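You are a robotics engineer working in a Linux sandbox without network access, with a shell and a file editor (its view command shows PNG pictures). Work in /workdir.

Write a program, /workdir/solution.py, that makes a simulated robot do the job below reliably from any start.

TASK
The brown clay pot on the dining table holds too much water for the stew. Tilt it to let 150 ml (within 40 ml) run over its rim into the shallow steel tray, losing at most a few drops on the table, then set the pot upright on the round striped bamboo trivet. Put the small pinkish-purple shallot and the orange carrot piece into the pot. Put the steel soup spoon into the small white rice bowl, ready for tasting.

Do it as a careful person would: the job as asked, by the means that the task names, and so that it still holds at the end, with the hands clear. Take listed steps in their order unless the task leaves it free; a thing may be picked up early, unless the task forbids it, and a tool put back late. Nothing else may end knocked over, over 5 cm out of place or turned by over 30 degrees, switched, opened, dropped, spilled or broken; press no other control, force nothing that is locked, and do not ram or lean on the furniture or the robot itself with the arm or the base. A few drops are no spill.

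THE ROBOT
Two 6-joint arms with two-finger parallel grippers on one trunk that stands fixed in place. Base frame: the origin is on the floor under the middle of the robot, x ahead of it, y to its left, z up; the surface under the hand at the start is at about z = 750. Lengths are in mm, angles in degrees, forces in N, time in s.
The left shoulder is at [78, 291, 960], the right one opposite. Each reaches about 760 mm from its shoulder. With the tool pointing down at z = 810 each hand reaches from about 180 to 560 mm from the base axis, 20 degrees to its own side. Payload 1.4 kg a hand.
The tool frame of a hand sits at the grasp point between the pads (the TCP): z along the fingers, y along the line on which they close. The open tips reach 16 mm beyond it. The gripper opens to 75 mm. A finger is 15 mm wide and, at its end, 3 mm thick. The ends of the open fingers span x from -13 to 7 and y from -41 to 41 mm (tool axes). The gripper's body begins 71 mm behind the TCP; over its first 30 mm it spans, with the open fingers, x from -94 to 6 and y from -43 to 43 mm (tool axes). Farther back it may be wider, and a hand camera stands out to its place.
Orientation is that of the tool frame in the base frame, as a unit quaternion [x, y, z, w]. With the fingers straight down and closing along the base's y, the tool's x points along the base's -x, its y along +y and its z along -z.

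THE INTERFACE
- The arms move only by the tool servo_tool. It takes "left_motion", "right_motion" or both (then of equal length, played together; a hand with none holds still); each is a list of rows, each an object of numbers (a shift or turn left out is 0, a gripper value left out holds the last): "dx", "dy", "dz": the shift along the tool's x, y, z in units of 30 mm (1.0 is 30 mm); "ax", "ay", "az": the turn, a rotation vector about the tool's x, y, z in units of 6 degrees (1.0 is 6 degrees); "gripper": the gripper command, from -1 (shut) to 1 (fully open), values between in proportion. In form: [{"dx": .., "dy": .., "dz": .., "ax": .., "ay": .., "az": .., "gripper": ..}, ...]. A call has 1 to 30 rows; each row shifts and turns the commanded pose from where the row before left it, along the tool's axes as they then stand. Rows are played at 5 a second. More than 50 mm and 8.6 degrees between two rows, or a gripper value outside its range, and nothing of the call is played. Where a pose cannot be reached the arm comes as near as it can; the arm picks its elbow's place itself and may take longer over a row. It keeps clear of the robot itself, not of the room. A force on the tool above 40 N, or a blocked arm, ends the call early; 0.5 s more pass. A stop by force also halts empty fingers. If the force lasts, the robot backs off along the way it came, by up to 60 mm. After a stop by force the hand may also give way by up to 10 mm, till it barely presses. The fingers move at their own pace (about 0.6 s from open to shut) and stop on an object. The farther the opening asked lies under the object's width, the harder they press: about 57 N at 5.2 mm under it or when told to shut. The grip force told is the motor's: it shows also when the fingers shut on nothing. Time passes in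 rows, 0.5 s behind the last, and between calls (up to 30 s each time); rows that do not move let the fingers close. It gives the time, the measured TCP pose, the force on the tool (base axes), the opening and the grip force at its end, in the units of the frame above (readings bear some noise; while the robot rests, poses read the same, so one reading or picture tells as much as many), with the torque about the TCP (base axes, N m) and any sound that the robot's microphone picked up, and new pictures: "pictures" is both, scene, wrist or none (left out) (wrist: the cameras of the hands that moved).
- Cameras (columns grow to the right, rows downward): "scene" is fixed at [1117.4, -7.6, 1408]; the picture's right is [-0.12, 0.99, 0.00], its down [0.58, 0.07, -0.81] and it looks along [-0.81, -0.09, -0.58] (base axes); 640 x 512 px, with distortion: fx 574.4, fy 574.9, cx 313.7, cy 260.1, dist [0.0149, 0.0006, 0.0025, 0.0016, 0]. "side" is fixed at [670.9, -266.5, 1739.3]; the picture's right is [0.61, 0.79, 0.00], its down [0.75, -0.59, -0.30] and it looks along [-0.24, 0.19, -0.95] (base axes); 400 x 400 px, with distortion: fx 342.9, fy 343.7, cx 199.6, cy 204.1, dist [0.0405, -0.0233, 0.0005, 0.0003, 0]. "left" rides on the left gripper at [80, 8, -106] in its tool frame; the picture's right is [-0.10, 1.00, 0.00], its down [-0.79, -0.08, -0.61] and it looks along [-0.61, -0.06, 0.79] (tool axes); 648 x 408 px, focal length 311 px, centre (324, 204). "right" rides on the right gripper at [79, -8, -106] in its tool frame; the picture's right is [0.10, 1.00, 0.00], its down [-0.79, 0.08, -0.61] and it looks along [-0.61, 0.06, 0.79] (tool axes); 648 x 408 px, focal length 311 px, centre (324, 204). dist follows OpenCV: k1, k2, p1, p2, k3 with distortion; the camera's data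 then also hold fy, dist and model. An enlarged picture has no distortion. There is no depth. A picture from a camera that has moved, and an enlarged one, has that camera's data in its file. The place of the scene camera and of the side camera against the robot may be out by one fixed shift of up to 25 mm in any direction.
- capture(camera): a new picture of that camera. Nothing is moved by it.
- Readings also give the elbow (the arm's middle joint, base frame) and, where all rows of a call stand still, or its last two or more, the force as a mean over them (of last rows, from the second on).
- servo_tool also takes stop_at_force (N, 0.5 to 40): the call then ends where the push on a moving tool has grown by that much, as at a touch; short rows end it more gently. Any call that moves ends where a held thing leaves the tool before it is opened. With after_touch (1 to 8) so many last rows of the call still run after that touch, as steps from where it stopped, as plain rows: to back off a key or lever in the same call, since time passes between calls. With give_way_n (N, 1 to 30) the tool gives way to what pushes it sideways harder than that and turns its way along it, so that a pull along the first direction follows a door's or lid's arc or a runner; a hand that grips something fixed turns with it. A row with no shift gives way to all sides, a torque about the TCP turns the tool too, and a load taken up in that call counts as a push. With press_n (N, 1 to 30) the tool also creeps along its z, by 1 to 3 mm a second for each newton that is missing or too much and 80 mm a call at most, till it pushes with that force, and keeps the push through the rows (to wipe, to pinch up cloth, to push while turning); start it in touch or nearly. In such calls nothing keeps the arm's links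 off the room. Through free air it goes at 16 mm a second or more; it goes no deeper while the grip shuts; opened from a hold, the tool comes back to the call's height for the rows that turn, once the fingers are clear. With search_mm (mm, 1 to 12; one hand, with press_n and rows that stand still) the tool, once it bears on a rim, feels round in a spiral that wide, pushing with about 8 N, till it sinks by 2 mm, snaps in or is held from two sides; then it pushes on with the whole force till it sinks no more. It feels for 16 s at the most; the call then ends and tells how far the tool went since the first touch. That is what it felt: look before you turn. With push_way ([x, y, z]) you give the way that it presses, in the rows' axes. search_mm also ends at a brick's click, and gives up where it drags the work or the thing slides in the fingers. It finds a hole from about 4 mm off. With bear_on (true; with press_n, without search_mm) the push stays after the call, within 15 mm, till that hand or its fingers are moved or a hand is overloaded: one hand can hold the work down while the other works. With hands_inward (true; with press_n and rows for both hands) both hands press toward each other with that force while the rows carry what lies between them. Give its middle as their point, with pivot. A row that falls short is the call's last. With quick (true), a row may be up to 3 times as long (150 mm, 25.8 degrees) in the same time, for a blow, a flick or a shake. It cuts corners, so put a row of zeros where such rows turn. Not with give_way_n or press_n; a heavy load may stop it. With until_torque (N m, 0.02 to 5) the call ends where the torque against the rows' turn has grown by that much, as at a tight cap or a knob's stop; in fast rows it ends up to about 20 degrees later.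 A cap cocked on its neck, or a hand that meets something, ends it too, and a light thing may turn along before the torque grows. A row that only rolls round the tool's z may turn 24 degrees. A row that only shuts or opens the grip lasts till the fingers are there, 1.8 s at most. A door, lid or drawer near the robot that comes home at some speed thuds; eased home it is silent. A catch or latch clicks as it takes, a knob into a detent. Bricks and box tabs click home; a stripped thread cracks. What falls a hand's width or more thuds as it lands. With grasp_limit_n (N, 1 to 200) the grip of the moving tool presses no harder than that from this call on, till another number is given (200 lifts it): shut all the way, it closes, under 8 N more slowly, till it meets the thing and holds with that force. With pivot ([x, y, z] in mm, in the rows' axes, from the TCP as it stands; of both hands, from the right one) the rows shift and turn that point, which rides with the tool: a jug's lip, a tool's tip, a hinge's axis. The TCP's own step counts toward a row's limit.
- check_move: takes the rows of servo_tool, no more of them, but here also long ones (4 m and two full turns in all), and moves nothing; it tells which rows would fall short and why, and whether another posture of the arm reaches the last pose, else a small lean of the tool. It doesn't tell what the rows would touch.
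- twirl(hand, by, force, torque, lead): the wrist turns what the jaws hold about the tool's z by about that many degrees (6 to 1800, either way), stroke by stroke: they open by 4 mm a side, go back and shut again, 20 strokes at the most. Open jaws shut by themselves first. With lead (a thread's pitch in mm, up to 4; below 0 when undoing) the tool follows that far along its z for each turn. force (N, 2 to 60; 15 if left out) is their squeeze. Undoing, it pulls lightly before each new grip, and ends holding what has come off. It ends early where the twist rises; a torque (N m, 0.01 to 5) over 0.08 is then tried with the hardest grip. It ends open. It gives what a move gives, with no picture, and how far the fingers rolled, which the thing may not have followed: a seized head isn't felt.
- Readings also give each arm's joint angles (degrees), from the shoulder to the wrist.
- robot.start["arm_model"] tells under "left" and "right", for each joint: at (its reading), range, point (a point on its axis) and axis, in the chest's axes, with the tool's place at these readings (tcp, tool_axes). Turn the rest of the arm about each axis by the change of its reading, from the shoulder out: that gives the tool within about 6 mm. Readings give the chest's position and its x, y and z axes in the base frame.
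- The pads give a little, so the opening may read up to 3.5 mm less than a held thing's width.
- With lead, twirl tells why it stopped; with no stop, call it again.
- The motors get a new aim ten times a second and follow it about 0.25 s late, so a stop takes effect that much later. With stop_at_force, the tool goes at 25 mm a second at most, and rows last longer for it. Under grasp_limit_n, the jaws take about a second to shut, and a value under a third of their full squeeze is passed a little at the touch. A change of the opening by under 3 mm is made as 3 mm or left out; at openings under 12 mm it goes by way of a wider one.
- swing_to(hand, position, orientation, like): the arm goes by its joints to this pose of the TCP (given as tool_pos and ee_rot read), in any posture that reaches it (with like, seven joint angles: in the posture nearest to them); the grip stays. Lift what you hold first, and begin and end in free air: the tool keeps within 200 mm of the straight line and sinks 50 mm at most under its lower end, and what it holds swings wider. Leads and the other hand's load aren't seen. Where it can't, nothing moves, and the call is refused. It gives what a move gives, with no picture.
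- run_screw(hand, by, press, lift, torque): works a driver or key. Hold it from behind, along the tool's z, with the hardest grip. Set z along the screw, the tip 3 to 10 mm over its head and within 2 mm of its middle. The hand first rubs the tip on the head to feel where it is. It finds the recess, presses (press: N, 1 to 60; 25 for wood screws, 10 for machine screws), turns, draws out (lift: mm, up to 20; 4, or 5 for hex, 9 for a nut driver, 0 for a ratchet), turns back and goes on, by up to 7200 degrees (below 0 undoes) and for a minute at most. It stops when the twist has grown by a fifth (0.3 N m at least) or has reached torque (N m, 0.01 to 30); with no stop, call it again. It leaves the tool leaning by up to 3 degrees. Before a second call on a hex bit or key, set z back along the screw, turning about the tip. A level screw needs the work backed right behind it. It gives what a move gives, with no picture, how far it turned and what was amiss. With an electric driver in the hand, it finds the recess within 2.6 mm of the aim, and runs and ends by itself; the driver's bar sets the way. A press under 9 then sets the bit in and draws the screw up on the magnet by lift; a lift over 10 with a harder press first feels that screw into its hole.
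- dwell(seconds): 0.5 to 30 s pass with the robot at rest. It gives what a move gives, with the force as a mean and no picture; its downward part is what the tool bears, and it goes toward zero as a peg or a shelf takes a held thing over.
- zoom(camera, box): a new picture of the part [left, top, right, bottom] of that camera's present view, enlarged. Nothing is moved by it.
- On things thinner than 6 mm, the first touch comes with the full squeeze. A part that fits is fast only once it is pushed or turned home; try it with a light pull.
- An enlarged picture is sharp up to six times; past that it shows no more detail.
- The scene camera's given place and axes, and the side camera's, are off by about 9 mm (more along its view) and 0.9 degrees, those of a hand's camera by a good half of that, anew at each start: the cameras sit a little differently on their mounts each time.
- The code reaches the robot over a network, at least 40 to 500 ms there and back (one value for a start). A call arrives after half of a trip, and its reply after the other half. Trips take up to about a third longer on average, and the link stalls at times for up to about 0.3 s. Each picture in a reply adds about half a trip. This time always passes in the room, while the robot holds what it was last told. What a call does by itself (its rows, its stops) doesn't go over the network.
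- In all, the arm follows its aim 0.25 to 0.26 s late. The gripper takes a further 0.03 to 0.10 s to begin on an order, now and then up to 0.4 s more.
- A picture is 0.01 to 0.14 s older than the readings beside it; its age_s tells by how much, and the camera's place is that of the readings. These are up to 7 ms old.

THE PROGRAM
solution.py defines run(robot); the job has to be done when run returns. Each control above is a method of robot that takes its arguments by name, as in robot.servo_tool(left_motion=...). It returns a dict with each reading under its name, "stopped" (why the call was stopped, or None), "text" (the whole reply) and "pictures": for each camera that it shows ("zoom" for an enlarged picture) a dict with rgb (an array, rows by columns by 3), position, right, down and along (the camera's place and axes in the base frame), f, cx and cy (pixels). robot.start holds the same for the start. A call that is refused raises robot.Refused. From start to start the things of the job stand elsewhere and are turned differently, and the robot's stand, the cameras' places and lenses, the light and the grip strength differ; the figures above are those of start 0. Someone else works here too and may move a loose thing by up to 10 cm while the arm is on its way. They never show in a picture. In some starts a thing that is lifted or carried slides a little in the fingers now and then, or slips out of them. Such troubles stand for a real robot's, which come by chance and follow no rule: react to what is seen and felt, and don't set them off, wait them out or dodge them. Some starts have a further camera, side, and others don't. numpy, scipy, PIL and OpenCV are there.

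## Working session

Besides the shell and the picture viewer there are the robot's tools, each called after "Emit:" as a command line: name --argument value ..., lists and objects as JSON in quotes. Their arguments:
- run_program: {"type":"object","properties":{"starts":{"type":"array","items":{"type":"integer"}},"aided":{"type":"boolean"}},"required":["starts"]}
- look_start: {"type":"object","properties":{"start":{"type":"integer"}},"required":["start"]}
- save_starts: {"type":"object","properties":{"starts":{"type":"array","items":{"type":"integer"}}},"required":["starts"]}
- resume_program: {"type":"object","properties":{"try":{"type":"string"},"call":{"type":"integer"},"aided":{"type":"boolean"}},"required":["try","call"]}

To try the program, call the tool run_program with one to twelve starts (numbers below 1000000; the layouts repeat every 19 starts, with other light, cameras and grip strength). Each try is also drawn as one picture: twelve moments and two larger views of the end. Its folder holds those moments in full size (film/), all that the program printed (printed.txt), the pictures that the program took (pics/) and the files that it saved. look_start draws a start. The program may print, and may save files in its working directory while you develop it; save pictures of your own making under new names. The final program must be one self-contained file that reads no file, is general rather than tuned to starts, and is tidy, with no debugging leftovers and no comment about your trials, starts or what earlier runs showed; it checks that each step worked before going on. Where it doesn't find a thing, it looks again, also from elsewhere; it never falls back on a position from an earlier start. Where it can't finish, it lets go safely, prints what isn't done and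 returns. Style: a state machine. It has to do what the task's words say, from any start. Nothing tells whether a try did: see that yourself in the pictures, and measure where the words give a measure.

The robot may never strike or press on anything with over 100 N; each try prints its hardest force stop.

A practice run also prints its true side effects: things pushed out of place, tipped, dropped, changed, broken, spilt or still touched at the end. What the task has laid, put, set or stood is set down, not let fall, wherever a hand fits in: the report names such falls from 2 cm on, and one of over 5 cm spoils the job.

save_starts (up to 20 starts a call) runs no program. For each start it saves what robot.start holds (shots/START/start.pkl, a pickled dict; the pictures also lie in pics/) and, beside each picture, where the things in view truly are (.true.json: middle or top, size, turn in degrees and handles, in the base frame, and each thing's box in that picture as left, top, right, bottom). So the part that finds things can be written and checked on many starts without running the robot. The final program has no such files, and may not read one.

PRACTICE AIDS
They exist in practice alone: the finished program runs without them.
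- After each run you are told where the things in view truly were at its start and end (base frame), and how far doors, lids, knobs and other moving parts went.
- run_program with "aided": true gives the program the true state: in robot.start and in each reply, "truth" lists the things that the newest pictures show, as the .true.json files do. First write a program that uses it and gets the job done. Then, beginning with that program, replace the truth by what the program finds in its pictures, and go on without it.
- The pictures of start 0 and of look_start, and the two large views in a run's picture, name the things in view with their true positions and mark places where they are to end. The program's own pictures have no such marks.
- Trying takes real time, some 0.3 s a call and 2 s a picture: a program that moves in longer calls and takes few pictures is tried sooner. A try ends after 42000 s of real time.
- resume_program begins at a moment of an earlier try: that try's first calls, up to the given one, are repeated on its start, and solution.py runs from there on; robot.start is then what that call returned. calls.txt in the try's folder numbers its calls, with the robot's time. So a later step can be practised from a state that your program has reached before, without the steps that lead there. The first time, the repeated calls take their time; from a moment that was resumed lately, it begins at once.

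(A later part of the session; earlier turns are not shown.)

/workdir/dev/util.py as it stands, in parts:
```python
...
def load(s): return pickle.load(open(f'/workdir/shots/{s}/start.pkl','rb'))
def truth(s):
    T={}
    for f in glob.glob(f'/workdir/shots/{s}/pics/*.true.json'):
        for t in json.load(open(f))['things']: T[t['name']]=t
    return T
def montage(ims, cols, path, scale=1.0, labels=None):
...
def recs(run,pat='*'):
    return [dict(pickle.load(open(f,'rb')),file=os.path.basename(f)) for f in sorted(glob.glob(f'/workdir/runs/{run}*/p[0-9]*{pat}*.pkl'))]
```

View /workdir/start0/pics/000_scene.png

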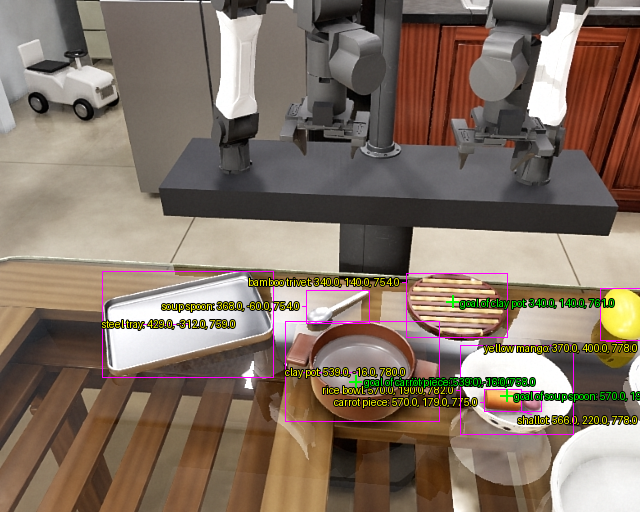

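```bash
cd /workdir; ls runs/004_start0 runs/004_start0/film | head -80; cat runs/004_start0/printed.txt | cut -c1-260; cd dev; python3 -c "
from util import *
for s in range(19):
    T=truth(s)
    print(s,' '.join(f\"{n.split()[-1]}({t['centre'][0]:.0f},{t['centre'][1]:.0f},{t['yaw']:.0f})\" for n,t in sorted(T.items())))
print(truth(0))
"
```

```text
runs/004_start0:
calls.txt
film
film.png
p001_zscenelevel.pkl
p002_rightpre.pkl
p003_rightat.pkl
p004_zsceneat.pkl
p005_rightshut.pkl
p006_zsceneshut.pkl
p007_rightlift.pkl
p008_zscenelift.pkl
p009_rightlift.pkl
p010_zscenelift.pkl
p011_rightlift.pkl
p012_zscenelift.pkl
p013_rightlift.pkl
p014_rightt0.pkl
p015_zscenet0.pkl
p016_rightt10.pkl
p017_zscenet10.pkl
p018_rightt17.pkl
p019_zscenet17.pkl
p020_rightt21.pkl
p021_zscenet21.pkl
p022_rightt24.pkl
p023_zscenet24.pkl
p024_rightt27.pkl
p025_zscenet27.pkl
p026_rightt30.pkl
p027_zscenet30.pkl
p028_rightt33.pkl
p029_zscenet33.pkl
p030_rightt36.pkl
p031_zscenet36.pkl
p032_rightt15.pkl
p033_zscenet15.pkl
p034_rightt0.pkl
p035_zscenet0.pkl
pics
printed.txt
solution.py

runs/004_start0/film:
00_0s.png
01_16s.png
02_25s.png
03_34s.png
04_48s.png
05_60s.png
06_65s.png
07_74s.png
08_83s.png
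09_96s.png
10_107s.png
11_110s.png
t4.6 left [278.3 398.5 999.4] err [-1.7 -1.5 -0.6] [0.23 0.04 0.04] q [-23.5   2.5  97.5  79.9  90.2  -3.5] F [-2.8, -2.0, -1.6] M [0.04, 0.02, 0.03] w 74.9 g 0.0
(array([27.05, 55.99, 63.72, 60.28, 90.  , 97.05]), np.float64(48.271732626632684)) (array([27.05, 52.72, 55.96, 71.33, 90.  , 97.05]), np.float64(34.58657110615212))
t8.3 right [376.9 -99.8 901.6] err [-3.1  0.2  1.6] [-0.18  0.19  0.59] q [26.1 28.2 87.3 64.8 90.  65.6] F [-5.2, -2.8, -0.9] M [-0.01, 0.03, 0.02] w 50.2 g 0.0
t11.4 right [478.8 -43.2 850.6] err [ 5.11 -3.43  2.6 ] [ 0.42 -1.   -0.37] q [26.4 52.4 58.3 68.3 90.  96.8] F [-6.9, -3.7, -0.3] M [0.02, -0.06, 0.02] w 50.2 g 0.0
t12.8 right [474.3 -38.8 848.7] err [0.61 0.97 0.7 ] [ 0.07  0.09 -0.21] q [27.1 53.4 56.8 69.9 89.9 97.3] F [-2.6, -2.5, 0.9] M [-0.05, -0.01, 0.02] w 50.2 g 0.1
t16.1 right [474.8 -37.9 801.6] err [1.11 1.87 3.6 ] [ 0.16  0.03 -0.21] q [27.2 56.2 62.5 61.3 89.9 97.4] F [-0.2, -0.8, 2.6] M [-0.02, 0.01, 0.07] w 50.2 g 0.0
t17.4 right [472.5 -39.4 794.8] err [-1.19  0.37 -3.2 ] [-0.25  0.04 -0.05] q [27.2 56.2 64.1 60.  90.1 97.2] F [1.4, -0.5, 1.3] M [0.0, 0.06, 0.01] w 50.2 g 0.1
t20.9 right [481.3 -30.2 796.4] q [27.6 56.4 63.5 57.6 90.  96.8] F [2.7, 3.6, 1.0] M [-0.24, -0.05, 0.0] w 8.4 g 56.5
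{'name': 'clay pot', 'centre': [553.0, -25.0, 780.0], 'size': [214.0, 143.0, 60.0], 'yaw': 62.0, 'tilt': 0, 'foot_top_z': [750.0, 810.0]}
t24.7 right [477.3 -35.6 798.9] err [  3.61   4.17 -14.1 ] [ 0.49 -0.9   0.36] q [27.3 56.2 63.1 59.6 90.  97. ] F [-1.4, 2.2, -4.3] M [0.19, -0.36, 0.15] w 8.4 g 57.5
{'name': 'clay pot', 'centre': [549.0, -29.0, 781.0], 'size': [214.0, 143.0, 60.0], 'yaw': 62.0, 'tilt': 1, 'foot_top_z': [749.0, 813.0]}
t29.1 right [459.2 -51.2 815.6] err [-14.49 -11.43 -12.4 ] [-2.83  4.36 -0.28] q [26.8 55.8 60.1 69.4 90.5 97.2] F [-4.4, -2.0, -7.5] M [0.12, 0.14, 0.07] w 8.0 g 56.9
{'name': 'clay pot', 'centre': [529.0, -47.0, 789.0], 'size': [214.0, 143.0, 60.0], 'yaw': 61.0, 'tilt': 8, 'foot_top_z': [741.0, 837.0]}
t34.3 right [455.5 -54.4 831.2] err [-18.19 -14.63 -21.8 ] [-3.91  5.82 -0.82] q [26.7 55.6 56.9 74.5 90.8 97.6] F [1.2, 0.5, -10.9] M [-0.03, 0.58, 0.02] w 8.0 g 57.4
{'name': 'clay pot', 'centre': [522.0, -54.0, 797.0], 'size': [214.0, 143.0, 60.0], 'yaw': 60.0, 'tilt': 14, 'foot_top_z': [736.0, 857.0]}
[(array([  5.08,  16.19, 119.99,  43.82,  90.  , 105.08]), np.float64(206.2536315027201)), (array([ -5.11,  13.92, 122.97,  41.33,  70.08,  95.2 ]), np.float64(217.0752175151364)), (array([-14.99,  17.84, 122.86,  43.47,  50.18,  83.49]), np.float64(216.684282
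t48.4 right [ 367.  -220.9  833.4] err [-5.97  8.62 -4.6 ] [2.37 1.09 0.34] q [  5.4  16.8 121.   43.2  87.5 105.1] F [4.5, 1.9, -10.0] M [0.15, 0.39, -0.01] w 8.0 g 57.2
{'name': 'clay pot', 'centre': [430.0, -245.0, 806.0], 'size': [214.0, 143.0, 60.0], 'yaw': 31.0, 'tilt': 10, 'foot_top_z': [758.0, 855.0]}
t54.2 right [ 367.  -232.2  845. ] err [-6.14 -3.66 -5.6 ] [-1.05  1.6  -1.61] q [  0.   14.5 122.6  42.5  81.3 101.7] F [4.6, 0.8, -10.7] M [0.17, 0.59, -0.05] w 8.0 g 57.2
10 {'name': 'clay pot', 'centre': [429.0, -255.0, 815.0], 'size': [214.0, 143.0, 60.0], 'yaw': 28.0, 'tilt': 16, 'foot_top_z': [767.0, 864.0]} []
t60.1 right [ 370.2 -231.2  855.4] err [-2.84 -2.06 -4.03] [-0.98  1.09 -0.52] q [ -3.5  14.1 122.9  41.8  74.2  97.3] F [0.7, 0.6, -12.0] M [0.15, 0.62, -0.03] w 8.0 g 56.8
17 {'name': 'clay pot', 'centre': [434.0, -250.0, 826.0], 'size': [214.0, 143.0, 60.0], 'yaw': 28.0, 'tilt': 21, 'foot_top_z': [763.0, 889.0]} []
t65.4 right [ 373.1 -231.2  863.6] err [ 0.21 -1.24 -0.82] [-0.44  0.39 -0.33] q [ -5.6  14.1 122.9  41.5  69.5  95. ] F [2.8, 0.6, -11.2] M [0.11, 0.62, -0.06] w 8.0 g 56.7
21 {'name': 'clay pot', 'centre': [438.0, -248.0, 834.0], 'size': [214.0, 143.0, 60.0], 'yaw': 28.0, 'tilt': 26, 'foot_top_z': [762.0, 906.0]} []
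t69.9 right [ 376.3 -230.   869.8] err [3.55 0.8  1.68] [-0.24 -0.79  0.13] q [ -6.9  14.1 122.9  40.8  66.1  93.2] F [2.8, 0.3, -10.0] M [0.07, 0.6, -0.08] w 8.0 g 57.0
24 {'name': 'clay pot', 'centre': [443.0, -245.0, 842.0], 'size': [214.0, 143.0, 60.0], 'yaw': 28.0, 'tilt': 29, 'foot_top_z': [763.0, 921.0]} []
t74.4 right [ 376.6 -231.6  875.3] err [4.04 0.23 3.53] [-0.17 -1.07 -0.1 ] q [ -8.6  14.1 123.1  41.   63.   91.7] F [3.4, 1.5, -7.3] M [0.03, 0.59, -0.05] w 8.0 g 57.4
27 {'name': 'clay pot', 'centre': [444.0, -245.0, 848.0], 'size': [214.0, 143.0, 60.0], 'yaw': 27.0, 'tilt': 32, 'foot_top_z': [764.0, 933.0]} []
t78.8 right [ 374.4 -233.8  878.1] err [ 2.05 -0.76  2.74] [-0.22 -0.8   0.21] q [-10.2  14.6 123.1  41.6  60.1  89.5] F [-0.4, 1.4, -6.9] M [0.03, 0.55, -0.06] w 8.0 g 57.1
30 {'name': 'clay pot', 'centre': [443.0, -246.0, 852.0], 'size': [214.0, 143.0, 60.0], 'yaw': 26.0, 'tilt': 34, 'foot_top_z': [763.0, 941.0]} []
t83.2 right [ 371.3 -233.9  877.2] err [-0.8   0.54 -1.68] [-0.01  0.29  0.45] q [-11.6  16.2 123.1  42.2  57.1  87.6] F [-2.8, 2.7, -6.6] M [0.01, 0.53, -0.09] w 8.0 g 56.9
33 {'name': 'clay pot', 'centre': [440.0, -244.0, 850.0], 'size': [214.0, 143.0, 60.0], 'yaw': 26.0, 'tilt': 38, 'foot_top_z': [758.0, 943.0]} []
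t87.6 right [ 373.1 -235.   882.5] err [1.27 1.02 0.18] [-0.1   0.04 -0.06] q [-12.9  16.6 123.1  42.4  54.1  86.6] F [-1.7, 2.4, -6.8] M [-0.01, 0.52, -0.07] w 8.0 g 57.4
36 {'name': 'clay pot', 'centre': [443.0, -245.0, 856.0], 'size': [214.0, 143.0, 60.0], 'yaw': 24.0, 'tilt': 41, 'foot_top_z': [759.0, 954.0]} []
t98.3 right [ 370.9 -226.6  859.4] err [-2.19  2.26  2.49] [ 2.75 -0.43  0.24] q [ -3.5  13.7 123.4  41.   72.3  96.6] F [0.7, -0.5, -9.5] M [0.19, 0.39, -0.01] w 8.0 g 57.0
15 {'name': 'clay pot', 'centre': [437.0, -246.0, 831.0], 'size': [214.0, 143.0, 60.0], 'yaw': 29.0, 'tilt': 23, 'foot_top_z': [764.0, 899.0]} []
t108.3 right [ 373.  -227.1  846.8] err [0.03 2.42 8.8 ] [ 1.43 -1.34  0.92] q [  4.8  14.3 120.5  43.8  88.7 103.9] F [-1.2, -1.2, -7.0] M [0.19, 0.48, 0.02] w 8.0 g 57.1
0 {'name': 'clay pot', 'centre': [437.0, -253.0, 822.0], 'size': [214.0, 143.0, 60.0], 'yaw': 31.0, 'tilt': 9, 'foot_top_z': [777.0, 867.0]} []
0 trivet(340,140,1) piece(570,179,90) pot(539,-16,78) bowl(570,190,90) shallot(566,220,79) spoon(368,-60,-45) tray(429,-312,-64) mango(370,400,160)
1 trivet(302,298,112) piece(520,279,90) pot(505,77,-2) plate(480,570,90) bowl(520,290,90) shallot(516,320,79) spoon(302,60,-37) tray(562,-172,24) mango(320,500,160)
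2 trivet(373,265,161) piece(570,229,90) pot(520,40,90) plate(530,520,90) bowl(570,240,90) shallot(566,270,79) spoon(375,78,134) tray(463,-247,63) mango(370,450,160)
3 trivet(332,292,-86) piece(570,229,90) pot(529,37,92) plate(530,520,90) bowl(570,240,90) shallot(566,270,79) spoon(394,11,106) tray(473,-237,21) mango(370,450,160)
4 trivet(282,208,85) piece(520,229,90) pot(539,-12,12) bowl(520,240,90) shallot(516,270,79) spoon(304,-38,-122) tray(476,-265,16) mango(320,450,160)
5 trivet(267,223,-9) piece(470,179,90) pot(444,-9,-158) plate(430,470,90) bowl(470,190,90) shallot(466,220,79) spoon(232,-125,-39) tray(422,-286,86) mango(270,400,160)
6 trivet(287,153,11) piece(470,179,90) pot(535,-7,-154) plate(430,470,90) bowl(470,190,90) shallot(466,220,79) spoon(227,-40,68) tray(449,-327,116) mango(270,400,160)
7 trivet(393,204,175) piece(570,179,90) pot(550,-11,-15) bowl(570,190,90) shallot(566,220,79) spoon(385,-187,-145) tray(591,-260,-90) mango(370,400,160)
8 trivet(282,208,-83) piece(470,179,90) pot(375,22,-176) plate(430,470,90) bowl(470,190,90) shallot(466,220,79) spoon(251,-197,91) tray(424,-281,-78) mango(270,400,160)
9 trivet(300,273,106) piece(520,229,90) pot(470,40,90) plate(480,520,90) bowl(520,240,90) shallot(516,270,79) spoon(298,53,56) tray(442,-235,-21) mango(320,450,160)
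10 trivet(301,235,-175) piece(520,229,90) pot(496,10,4) plate(480,520,90) bowl(520,240,90) shallot(516,270,79) spoon(290,46,41) tray(381,-204,10) mango(320,450,160)
11 trivet(375,226,-1) piece(570,179,90) pot(562,-10,-83) bowl(570,190,90) shallot(566,220,79) spoon(361,41,-6) tray(495,-311,-21) mango(370,400,160)
12 trivet(330,240,90) piece(520,229,90) pot(470,40,90) bowl(520,240,90) shallot(516,270,79) spoon(305,59,-23) tray(552,-275,44) mango(320,450,160)
13 trivet(302,237,-65) piece(520,229,90) pot(532,8,6) bowl(520,240,90) shallot(516,270,79) spoon(298,10,-61) tray(468,-238,80) mango(320,450,160)
14 trivet(266,247,91) piece(470,229,90) pot(393,47,-172) plate(430,520,90) bowl(470,240,90) shallot(466,270,79) spoon(240,-20,90) tray(378,-233,12) basket(640,380,90) mango(270,450,160)
15 trivet(237,135,-170) piece(470,179,90) pot(531,-24,-98) plate(430,470,90) bowl(470,190,90) shallot(466,220,79) spoon(249,-55,-32) tray(454,-347,-29) mango(270,400,160)
16 trivet(380,240,90) piece(570,229,90) pot(492,31,-167) plate(530,520,90) bowl(570,240,90) shallot(566,270,79) spoon(340,-20,90) tray(472,-264,76) mango(370,450,160)
17 trivet(317,218,-172) piece(520,179,90) pot(477,-13,-100) plate(480,470,90) bowl(520,190,90) shallot(516,220,79) spoon(301,27,-154) tray(442,-298,-138) mango(320,400,160)
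18 trivet(282,158,-96) piece(520,179,90) pot(470,-10,90) plate(480,470,90) bowl(520,190,90) shallot(516,220,79) spoon(302,6,-160) tray(462,-301,-38) mango(320,400,160)
{'clay pot': {'name': 'clay pot', 'centre': [539.0, -16.0, 780.0], 'size': [214.0, 143.0, 60.0], 'yaw': 78.0, 'tilt': 0, 'foot_top_z': [750.0, 810.0], 'box': [139, 196, 292, 286]}, 'steel tray': {'name': 'steel tray', 'centre': [429.0, -312.0, 759.0], 'size': [260.0, 180.0, 18.0], 'yaw': -64.0, 'tilt': 0, 'foot_top_z': [750.0, 768.0], 'box': [0, 95, 108, 254]}, 'bamboo trivet': {'name': 'bamboo trivet', 'centre': [340.0, 140.0, 754.0], 'size': [166.0, 166.0, 8.0], 'yaw': 1.0, 'tilt': 0, 'foot_top_z': [750.0, 758.0], 'box': [239, 15, 385, 162]}, 'shallot': {'name': 'shallot', 'centre': [566.0, 220.0, 778.0], 'size': [32.0, 28.0, 27.0], 'yaw': 79.0, 'tilt': 39, 'foot_top_z': [754.0, 801.0], 'box': [367, 239, 384, 256]}, 'carrot piece': {'name': 'carrot piece', 'centre': [570.0, 179.0, 775.0], 'size': [45.0, 25.0, 25.0], 'yaw': 90.0, 'tilt': 0, 'foot_top_z': [763.0, 788.0], 'box': [335, 240, 366, 258]}, 'soup spoon': {'name': 'soup spoon', 'centre': [368.0, -60.0, 754.0], 'size': [136.0, 36.0, 9.0], 'yaw': -45.0, 'tilt': 0, 'foot_top_z': [750.0, 759.0], 'box': [125, 87, 182, 171]}, 'rice bowl': {'name': 'rice bowl', 'centre': [570.0, 190.0, 782.0], 'size': [144.0, 144.0, 63.0], 'yaw': 90.0, 'tilt': 0, 'foot_top_z': [750.0, 813.0], 'box': [310, 224, 409, 297]}, 'yellow mango': {'name': 'yellow mango', 'centre': [370.0, 400.0, 778.0], 'size': [120.0, 70.0, 57.0], 'yaw': 160.0, 'tilt': 0, 'foot_top_z': [750.0, 807.0], 'box': [502, 61, 598, 167]}}
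```

```bash
cd /workdir/dev; python3 -c "
from util import *
R=recs('004','zscenet')
print([r['rgb'].shape for r in R])
montage([r['rgb'] for r in R[2:8]],3,'../view/a.png',1.0,[r['tag'] for r in R[2:8]])
R=recs('004','rightt')
montage([r['rgb'] for r in R[2:8]],3,'../view/b.png',1.0,[r['tag'] for r in R[2:8]])
"
```

```text
[(512, 640, 3), (512, 640, 3), (512, 640, 3), (512, 640, 3), (512, 640, 3), (512, 640, 3), (512, 640, 3), (512, 640, 3), (512, 640, 3), (512, 640, 3), (512, 640, 3)]
```

View /workdir/view/a.png

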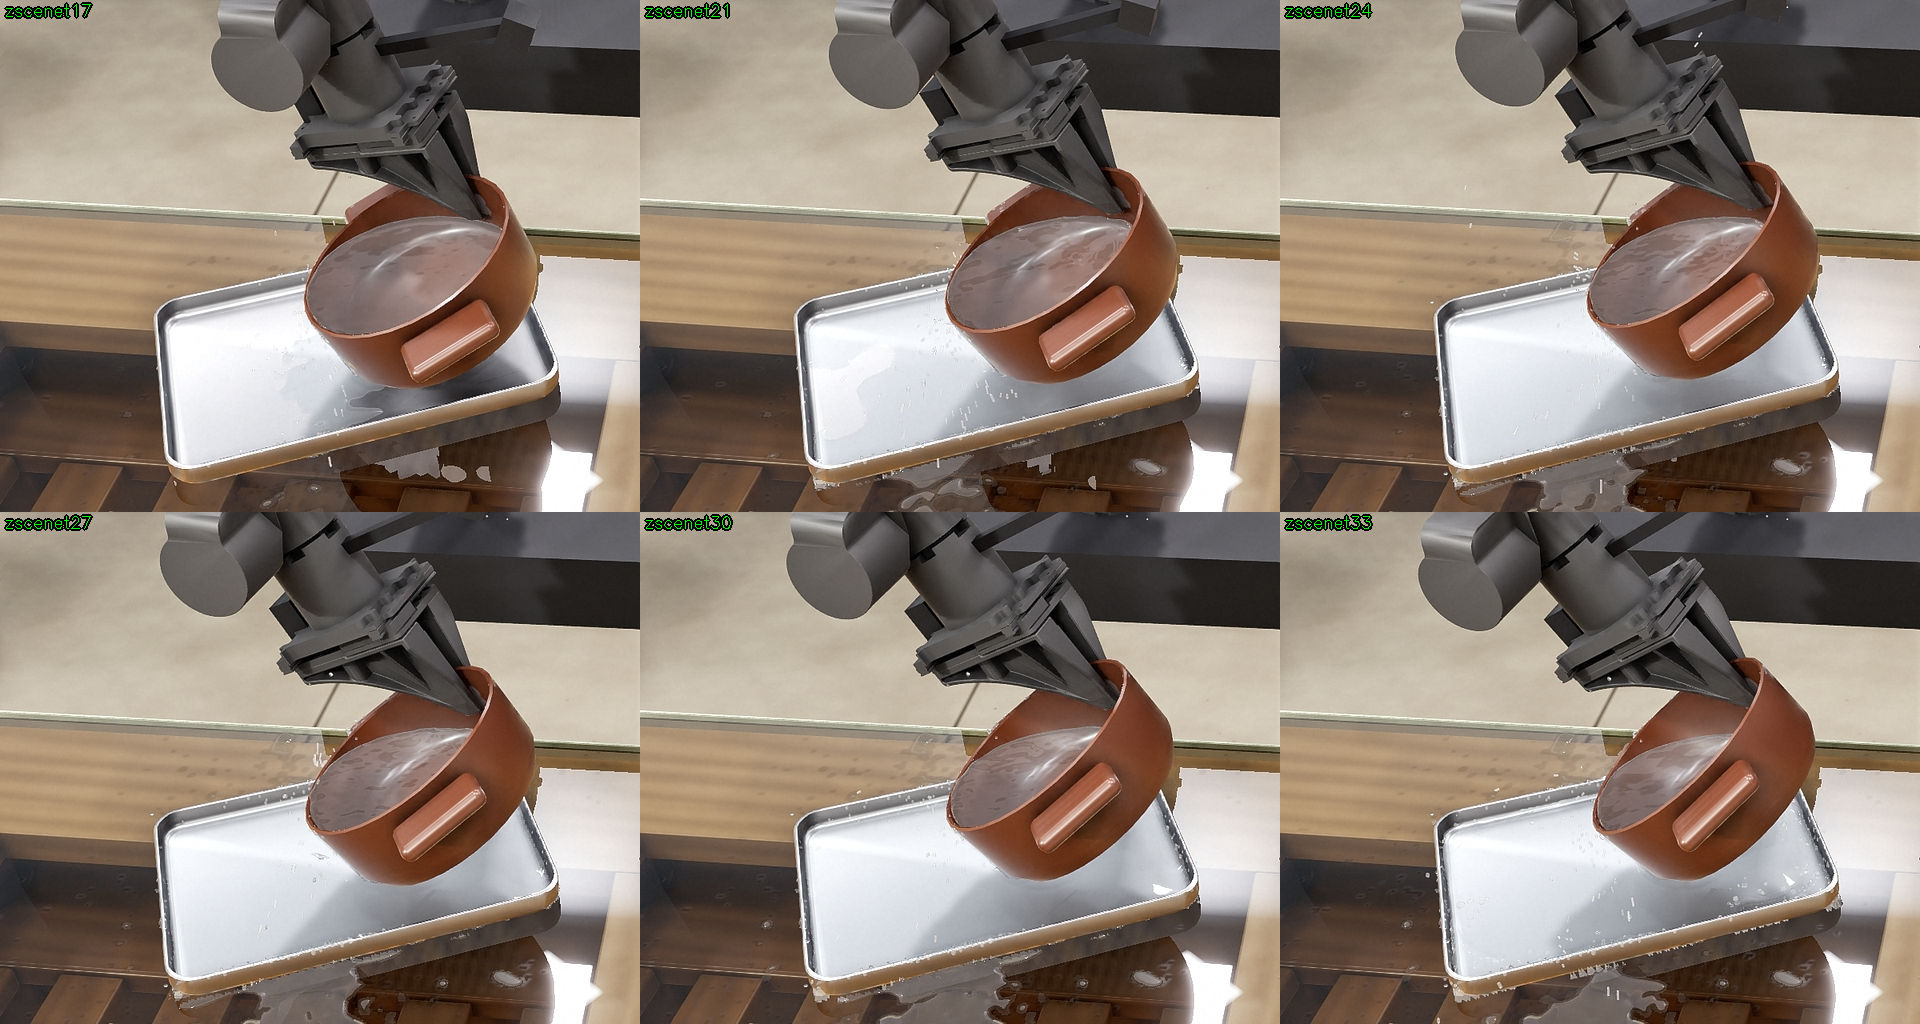

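View /workdir/view/b.png

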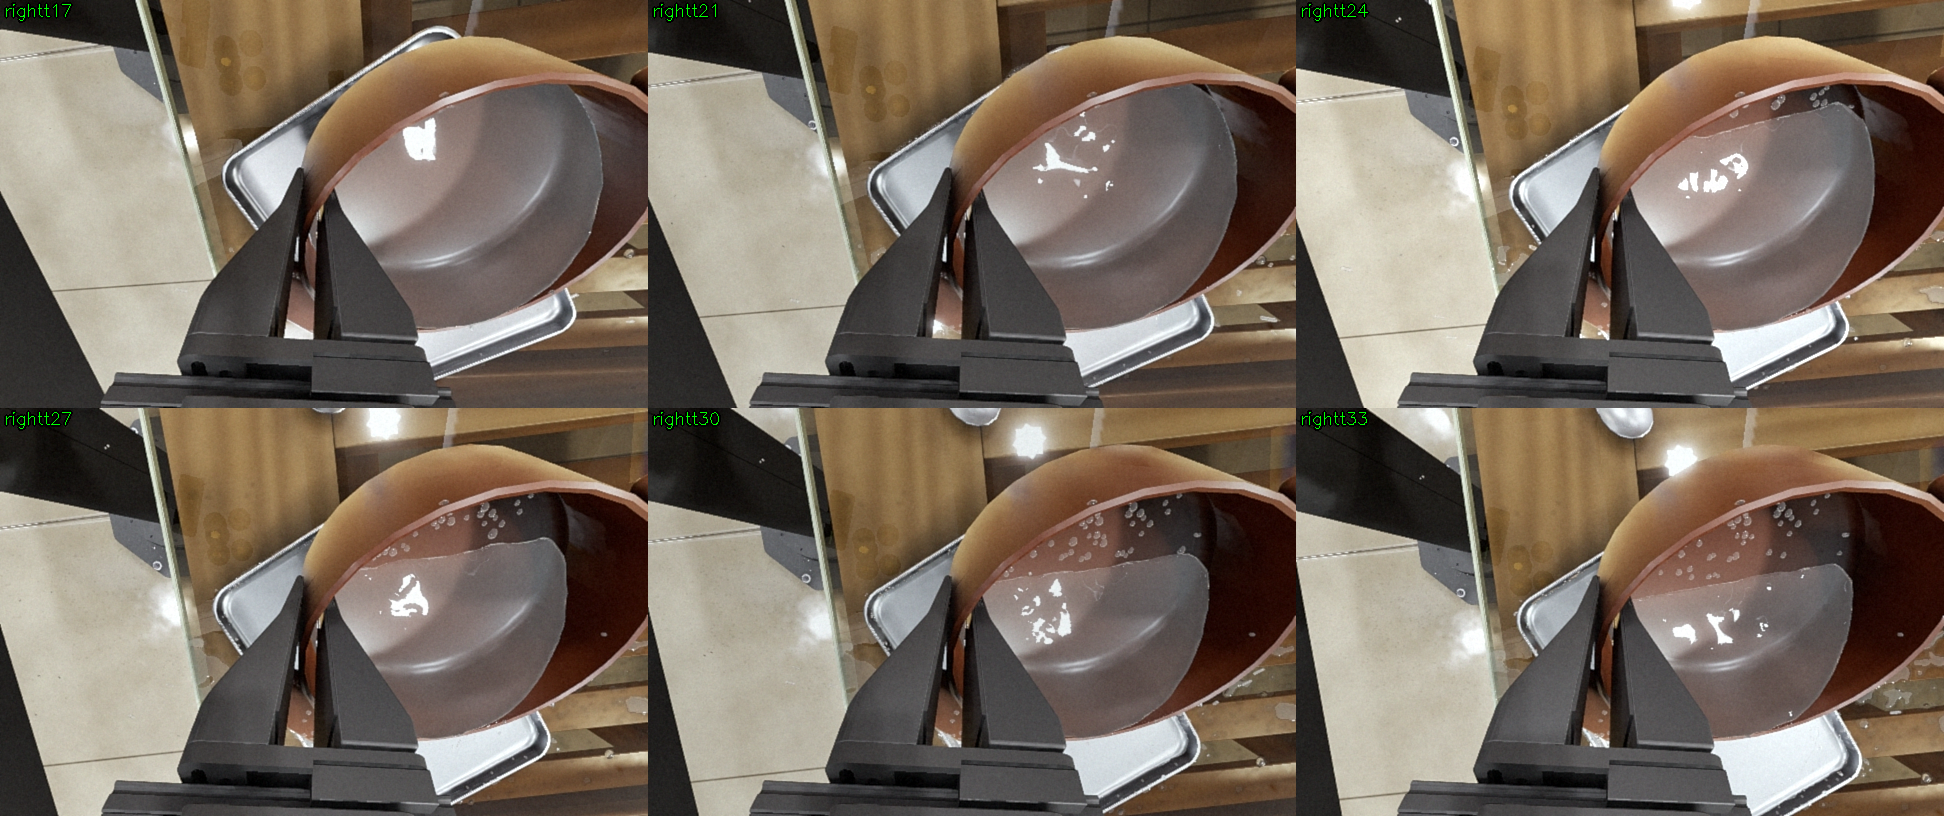

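```bash
cd /workdir/dev; python3 -c "
from util import *
R=recs('003')
for r in R: print(r['file'],r['rgb'].shape,np.round(r['position']),round(r['f']))
montage([r['rgb'] for r in R],6,'../view/a.png',0.5,[r['file'][:-4] for r in R])
"
```

```text
p001_zsceneshape.pkl (512, 640, 3) [1117.   -8. 1408.] 1711
p002_zsceneshape.pkl (512, 640, 3) [1117.   -8. 1408.] 1700
p003_zsceneshape.pkl (512, 640, 3) [1117.   -8. 1408.] 3268
p004_zsceneshape.pkl (512, 640, 3) [1117.   -8. 1408.] 3162
p005_right.pkl (408, 648, 3) [ 347. -288.  929.] 311
p006_zsceneshape.pkl (512, 640, 3) [1117.   -8. 1408.] 2229
p007_right.pkl (408, 648, 3) [ 348. -288.  928.] 311
p008_right.pkl (408, 648, 3) [ 348. -288.  929.] 311
p009_rightpot.pkl (408, 648, 3) [ 397.  -64. 1003.] 311
p010_zscenepot.pkl (512, 640, 3) [1117.   -8. 1408.] 1640
p011_rightpot.pkl (408, 648, 3) [ 381. -113. 1000.] 311
p012_zscenepot.pkl (512, 640, 3) [1117.   -8. 1408.] 1640
p013_rightpot.pkl (408, 648, 3) [422.  -4. 984.] 311
p014_zscenepot.pkl (512, 640, 3) [1117.   -8. 1408.] 1640
p015_rightpot.pkl (408, 648, 3) [424.  -3. 946.] 311
p016_zscenepot.pkl (512, 640, 3) [1117.   -8. 1408.] 1640
p017_rightpot.pkl (408, 648, 3) [420. -80. 934.] 311
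p018_zscenepot.pkl (512, 640, 3) [1117.   -8. 1408.] 1640
p019_rightpot.pkl (408, 648, 3) [ 407. -103.  975.] 311
p020_zscenepot.pkl (512, 640, 3) [1117.   -8. 1408.] 1640
p021_rightpot.pkl (408, 648, 3) [422. -91. 988.] 311
p022_zscenepot.pkl (512, 640, 3) [1117.   -8. 1408.] 1640
```

View /workdir/view/a.png

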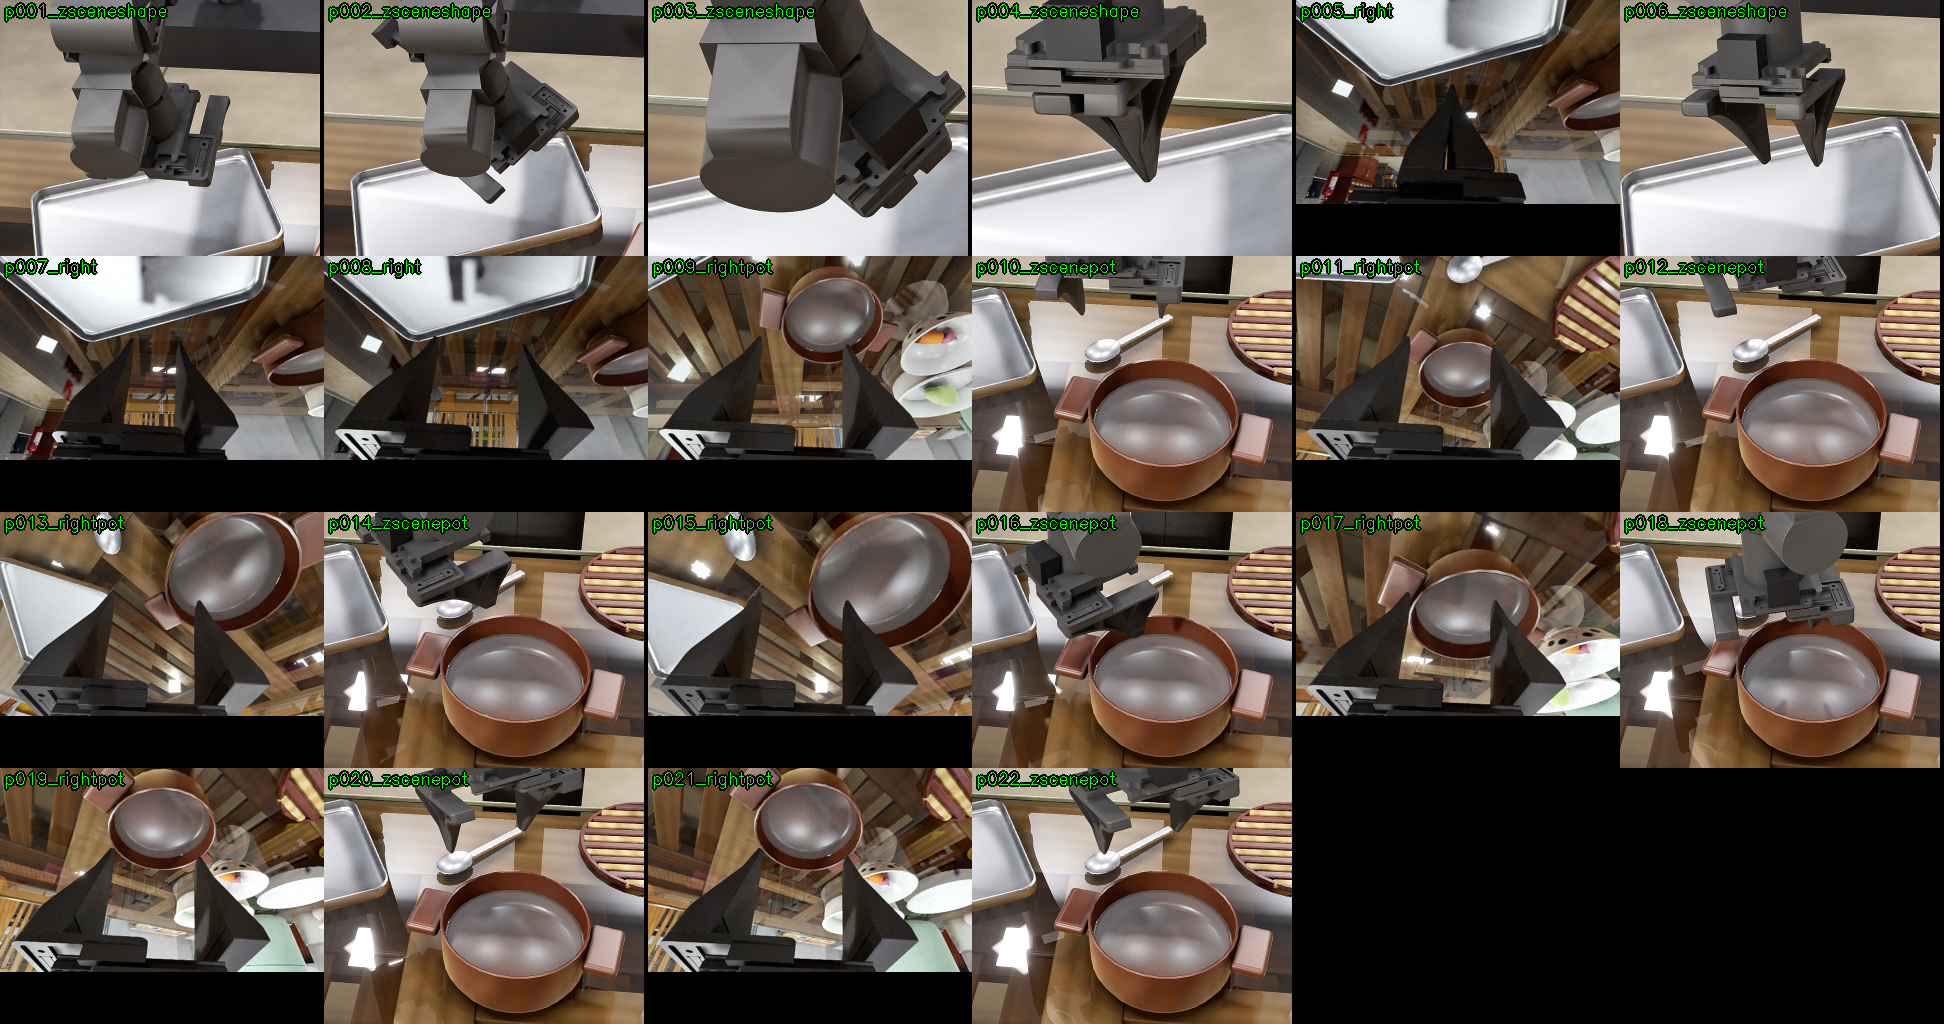

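```bash
cd /workdir/dev; python3 -c "
from util import *
R=recs('002')
for r in R: print(r['file'],r['rgb'].shape,np.round(r['position']),round(r['f']))
R=[r for r in R if 'z' in r['tag'][:1]][:12]
montage([r['rgb'] for r in R],4,'../view/a.png',0.75,[r['file'][:-4] for r in R])
"
```

```text
Traceback (most recent call last):
  File "<string>", line 6, in <module>
    montage([r['rgb'] for r in R],4,'../view/a.png',0.75,[r['file'][:-4] for r in R])
    ~~~~~~~^^^^^^^^^^^^^^^^^^^^^^^^^^^^^^^^^^^^^^^^^^^^^^^^^^^^^^^^^^^^^^^^^^^^^^^^^^
  File "/workdir/dev/util.py", line 11, in montage
    h=max(i.shape[0] for i in ims); w=max(i.shape[1] for i in ims)
ValueError: max() iterable argument is empty
```

View /workdir/view/a.png

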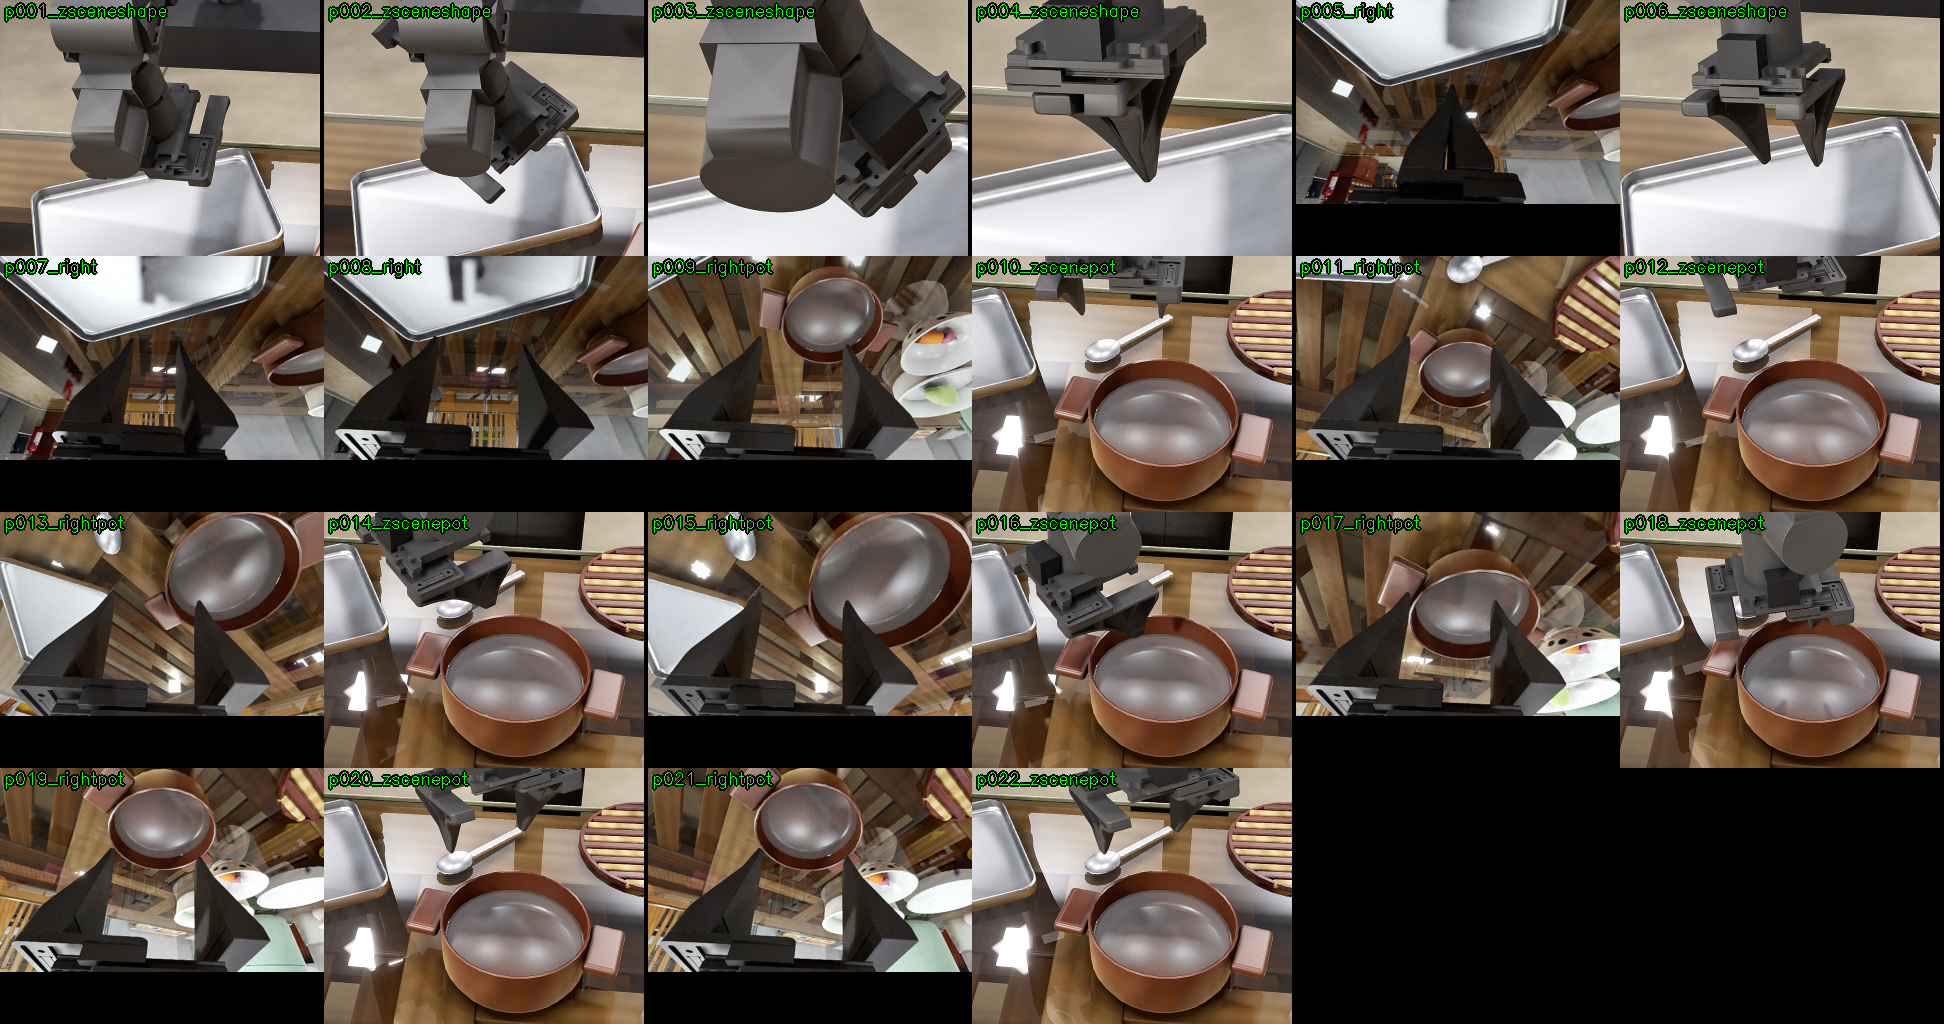

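```bash
cd /workdir; head -c 2500 runs/004_start0/calls.txt; echo; ls runs/004_start0/pics | head; cd dev; python3 -c "
from util import *
S=load(0); print(S.keys()); print(S['text'][:1500]); print({k:v for k,v in S['pictures']['right'].items() if k!='rgb'})
print(S['arm_model']['right'])
"
```

```text
1 0.3 s zoom
2 4.6 s servo_tool
3 8.3 s servo_tool
4 11.4 s servo_tool
5 12.8 s servo_tool
6 13.2 s capture
7 16.1 s servo_tool
8 17.4 s servo_tool
9 17.9 s capture
10 18.6 s zoom
11 20.9 s servo_tool
12 21.3 s capture
13 21.9 s zoom
14 24.7 s servo_tool
15 25.4 s capture
16 25.9 s zoom
17 29.1 s servo_tool
18 29.8 s capture
19 30.4 s zoom
20 34.3 s servo_tool
21 34.9 s capture
22 35.5 s zoom
23 41.5 s dwell
24 41.9 s capture
25 48.4 s servo_tool
26 49.1 s capture
27 49.7 s zoom
28 54.2 s servo_tool
29 54.8 s capture
30 55.5 s zoom
31 60.1 s servo_tool
32 60.8 s capture
33 61.5 s zoom
34 65.4 s servo_tool
35 66.0 s capture
36 66.6 s zoom
37 69.9 s servo_tool
38 70.5 s capture
39 71.0 s zoom
40 74.4 s servo_tool
41 75.0 s capture
42 75.6 s zoom
43 78.8 s servo_tool
44 79.5 s capture
45 80.0 s zoom
46 83.2 s servo_tool
47 83.8 s capture
48 84.5 s zoom
49 87.6 s servo_tool
50 88.2 s capture
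51 88.8 s zoom
52 95.8 s servo_tool
53 98.3 s servo_tool
54 98.9 s capture
55 99.6 s zoom
56 106.7 s servo_tool
57 108.3 s servo_tool
58 109.1 s capture
59 109.8 s zoom

000_left.json
000_left.png
000_right.json
000_right.png
000_scene.json
000_scene.png
000_side.json
000_side.png
001_zoom.json
001_zoom.png
dict_keys(['stopped', 'text', 'time_s', 'left_tool_pos', 'left_ee_rot', 'left_wrist_force', 'left_torque', 'left_width', 'left_grip_force', 'left_joint angles', 'left_elbow', 'right_tool_pos', 'right_ee_rot', 'right_wrist_force', 'right_torque', 'right_width', 'right_grip_force', 'right_joint angles', 'right_elbow', 'chest position', 'chest axes', 'pictures', 'arm_model'])
time_s: 0.0
left_tool_pos: [294.3, 160.8, 1003.8]
left_ee_rot: [0.0, 1.0, 0.003, 0.002]
left_wrist_force: [-0.5, 0.8, -0.1]
left_torque: [0.0, 0.01, -0.01]
left_width: 74.9
left_grip_force: 0.0
left_joint angles: [26.8, 8.6, 0.0, 89.9, 81.4, 90.4, 26.8]
left_elbow: [113.0, 273.0, 1221.1]
right_tool_pos: [261.4, -80.5, 1003.8]
right_ee_rot: [-0.002, 1.0, 0.001, 0.003]
right_wrist_force: [-0.3, 0.2, -0.2]
right_torque: [0.02, -0.02, -0.01]
right_width: 74.9
right_grip_force: 0.1
right_joint angles: [41.9, 12.5, 0.0, 85.1, 82.0, 90.2, 41.8]
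right_elbow: [117.0, -248.0, 1217.8]
chest position: [0.2, 0.0, 960.1]
chest axes: [[1.0, 0.0, 0.0], [0.0, 1.0, 0.0], [0.0, 0.0, 1.0]]
{'position': array([ 182.1,  -88. , 1109.5]), 'right': array([-1.006e-01,  9.949e-01,  8.000e-04]), 'down': array([0.783 , 0.0787, 0.6169]), 'along': array([ 0.6138,  0.0627, -0.787 ]), 'f': 310.7, 'cx': 324.0, 'cy': 204.0, 'age_s': 0.089}
{'at': [41.95, 12.54, 0.0, 85.12, 82.03, 90.21, 41.77], 'range': [[-148.0, 173.0], [-88.0, 118.0], [0.0, 0.0], [2.0, 175.0], [-88.0, 88.0], [2.0, 178.0], [-118.0, 118.0]], 'point': [[60.0, -300.0, -40.9], [74.9, -286.6, 0.0], [74.9, -286.6, 0.0], [117.5, -248.3, 257.7], [304.0, -80.7, 284.5], [333.7, -54.0, 210.7], [304.6, -80.4, 175.2]], 'axis': [[0.0, 0.0, 1.0], [-0.6684, 0.7438, 0.0], [0.0, 0.0, 0.0], [-0.6684, 0.7438, 0.0], [-0.6684, 0.7438, 0.0], [-0.7438, -0.6684, -0.0055], [0.0066, 0.0009, -1.0]], 'slides': [False, False, False, False, False, False, False], 'tcp': [261.5, -80.4, 43.9], 'tool_axes': [[-1.0, -0.0031, -0.0066], [-0.0031, 1.0, 0.0009], [0.0066, 0.0009, -1.0]]}
```

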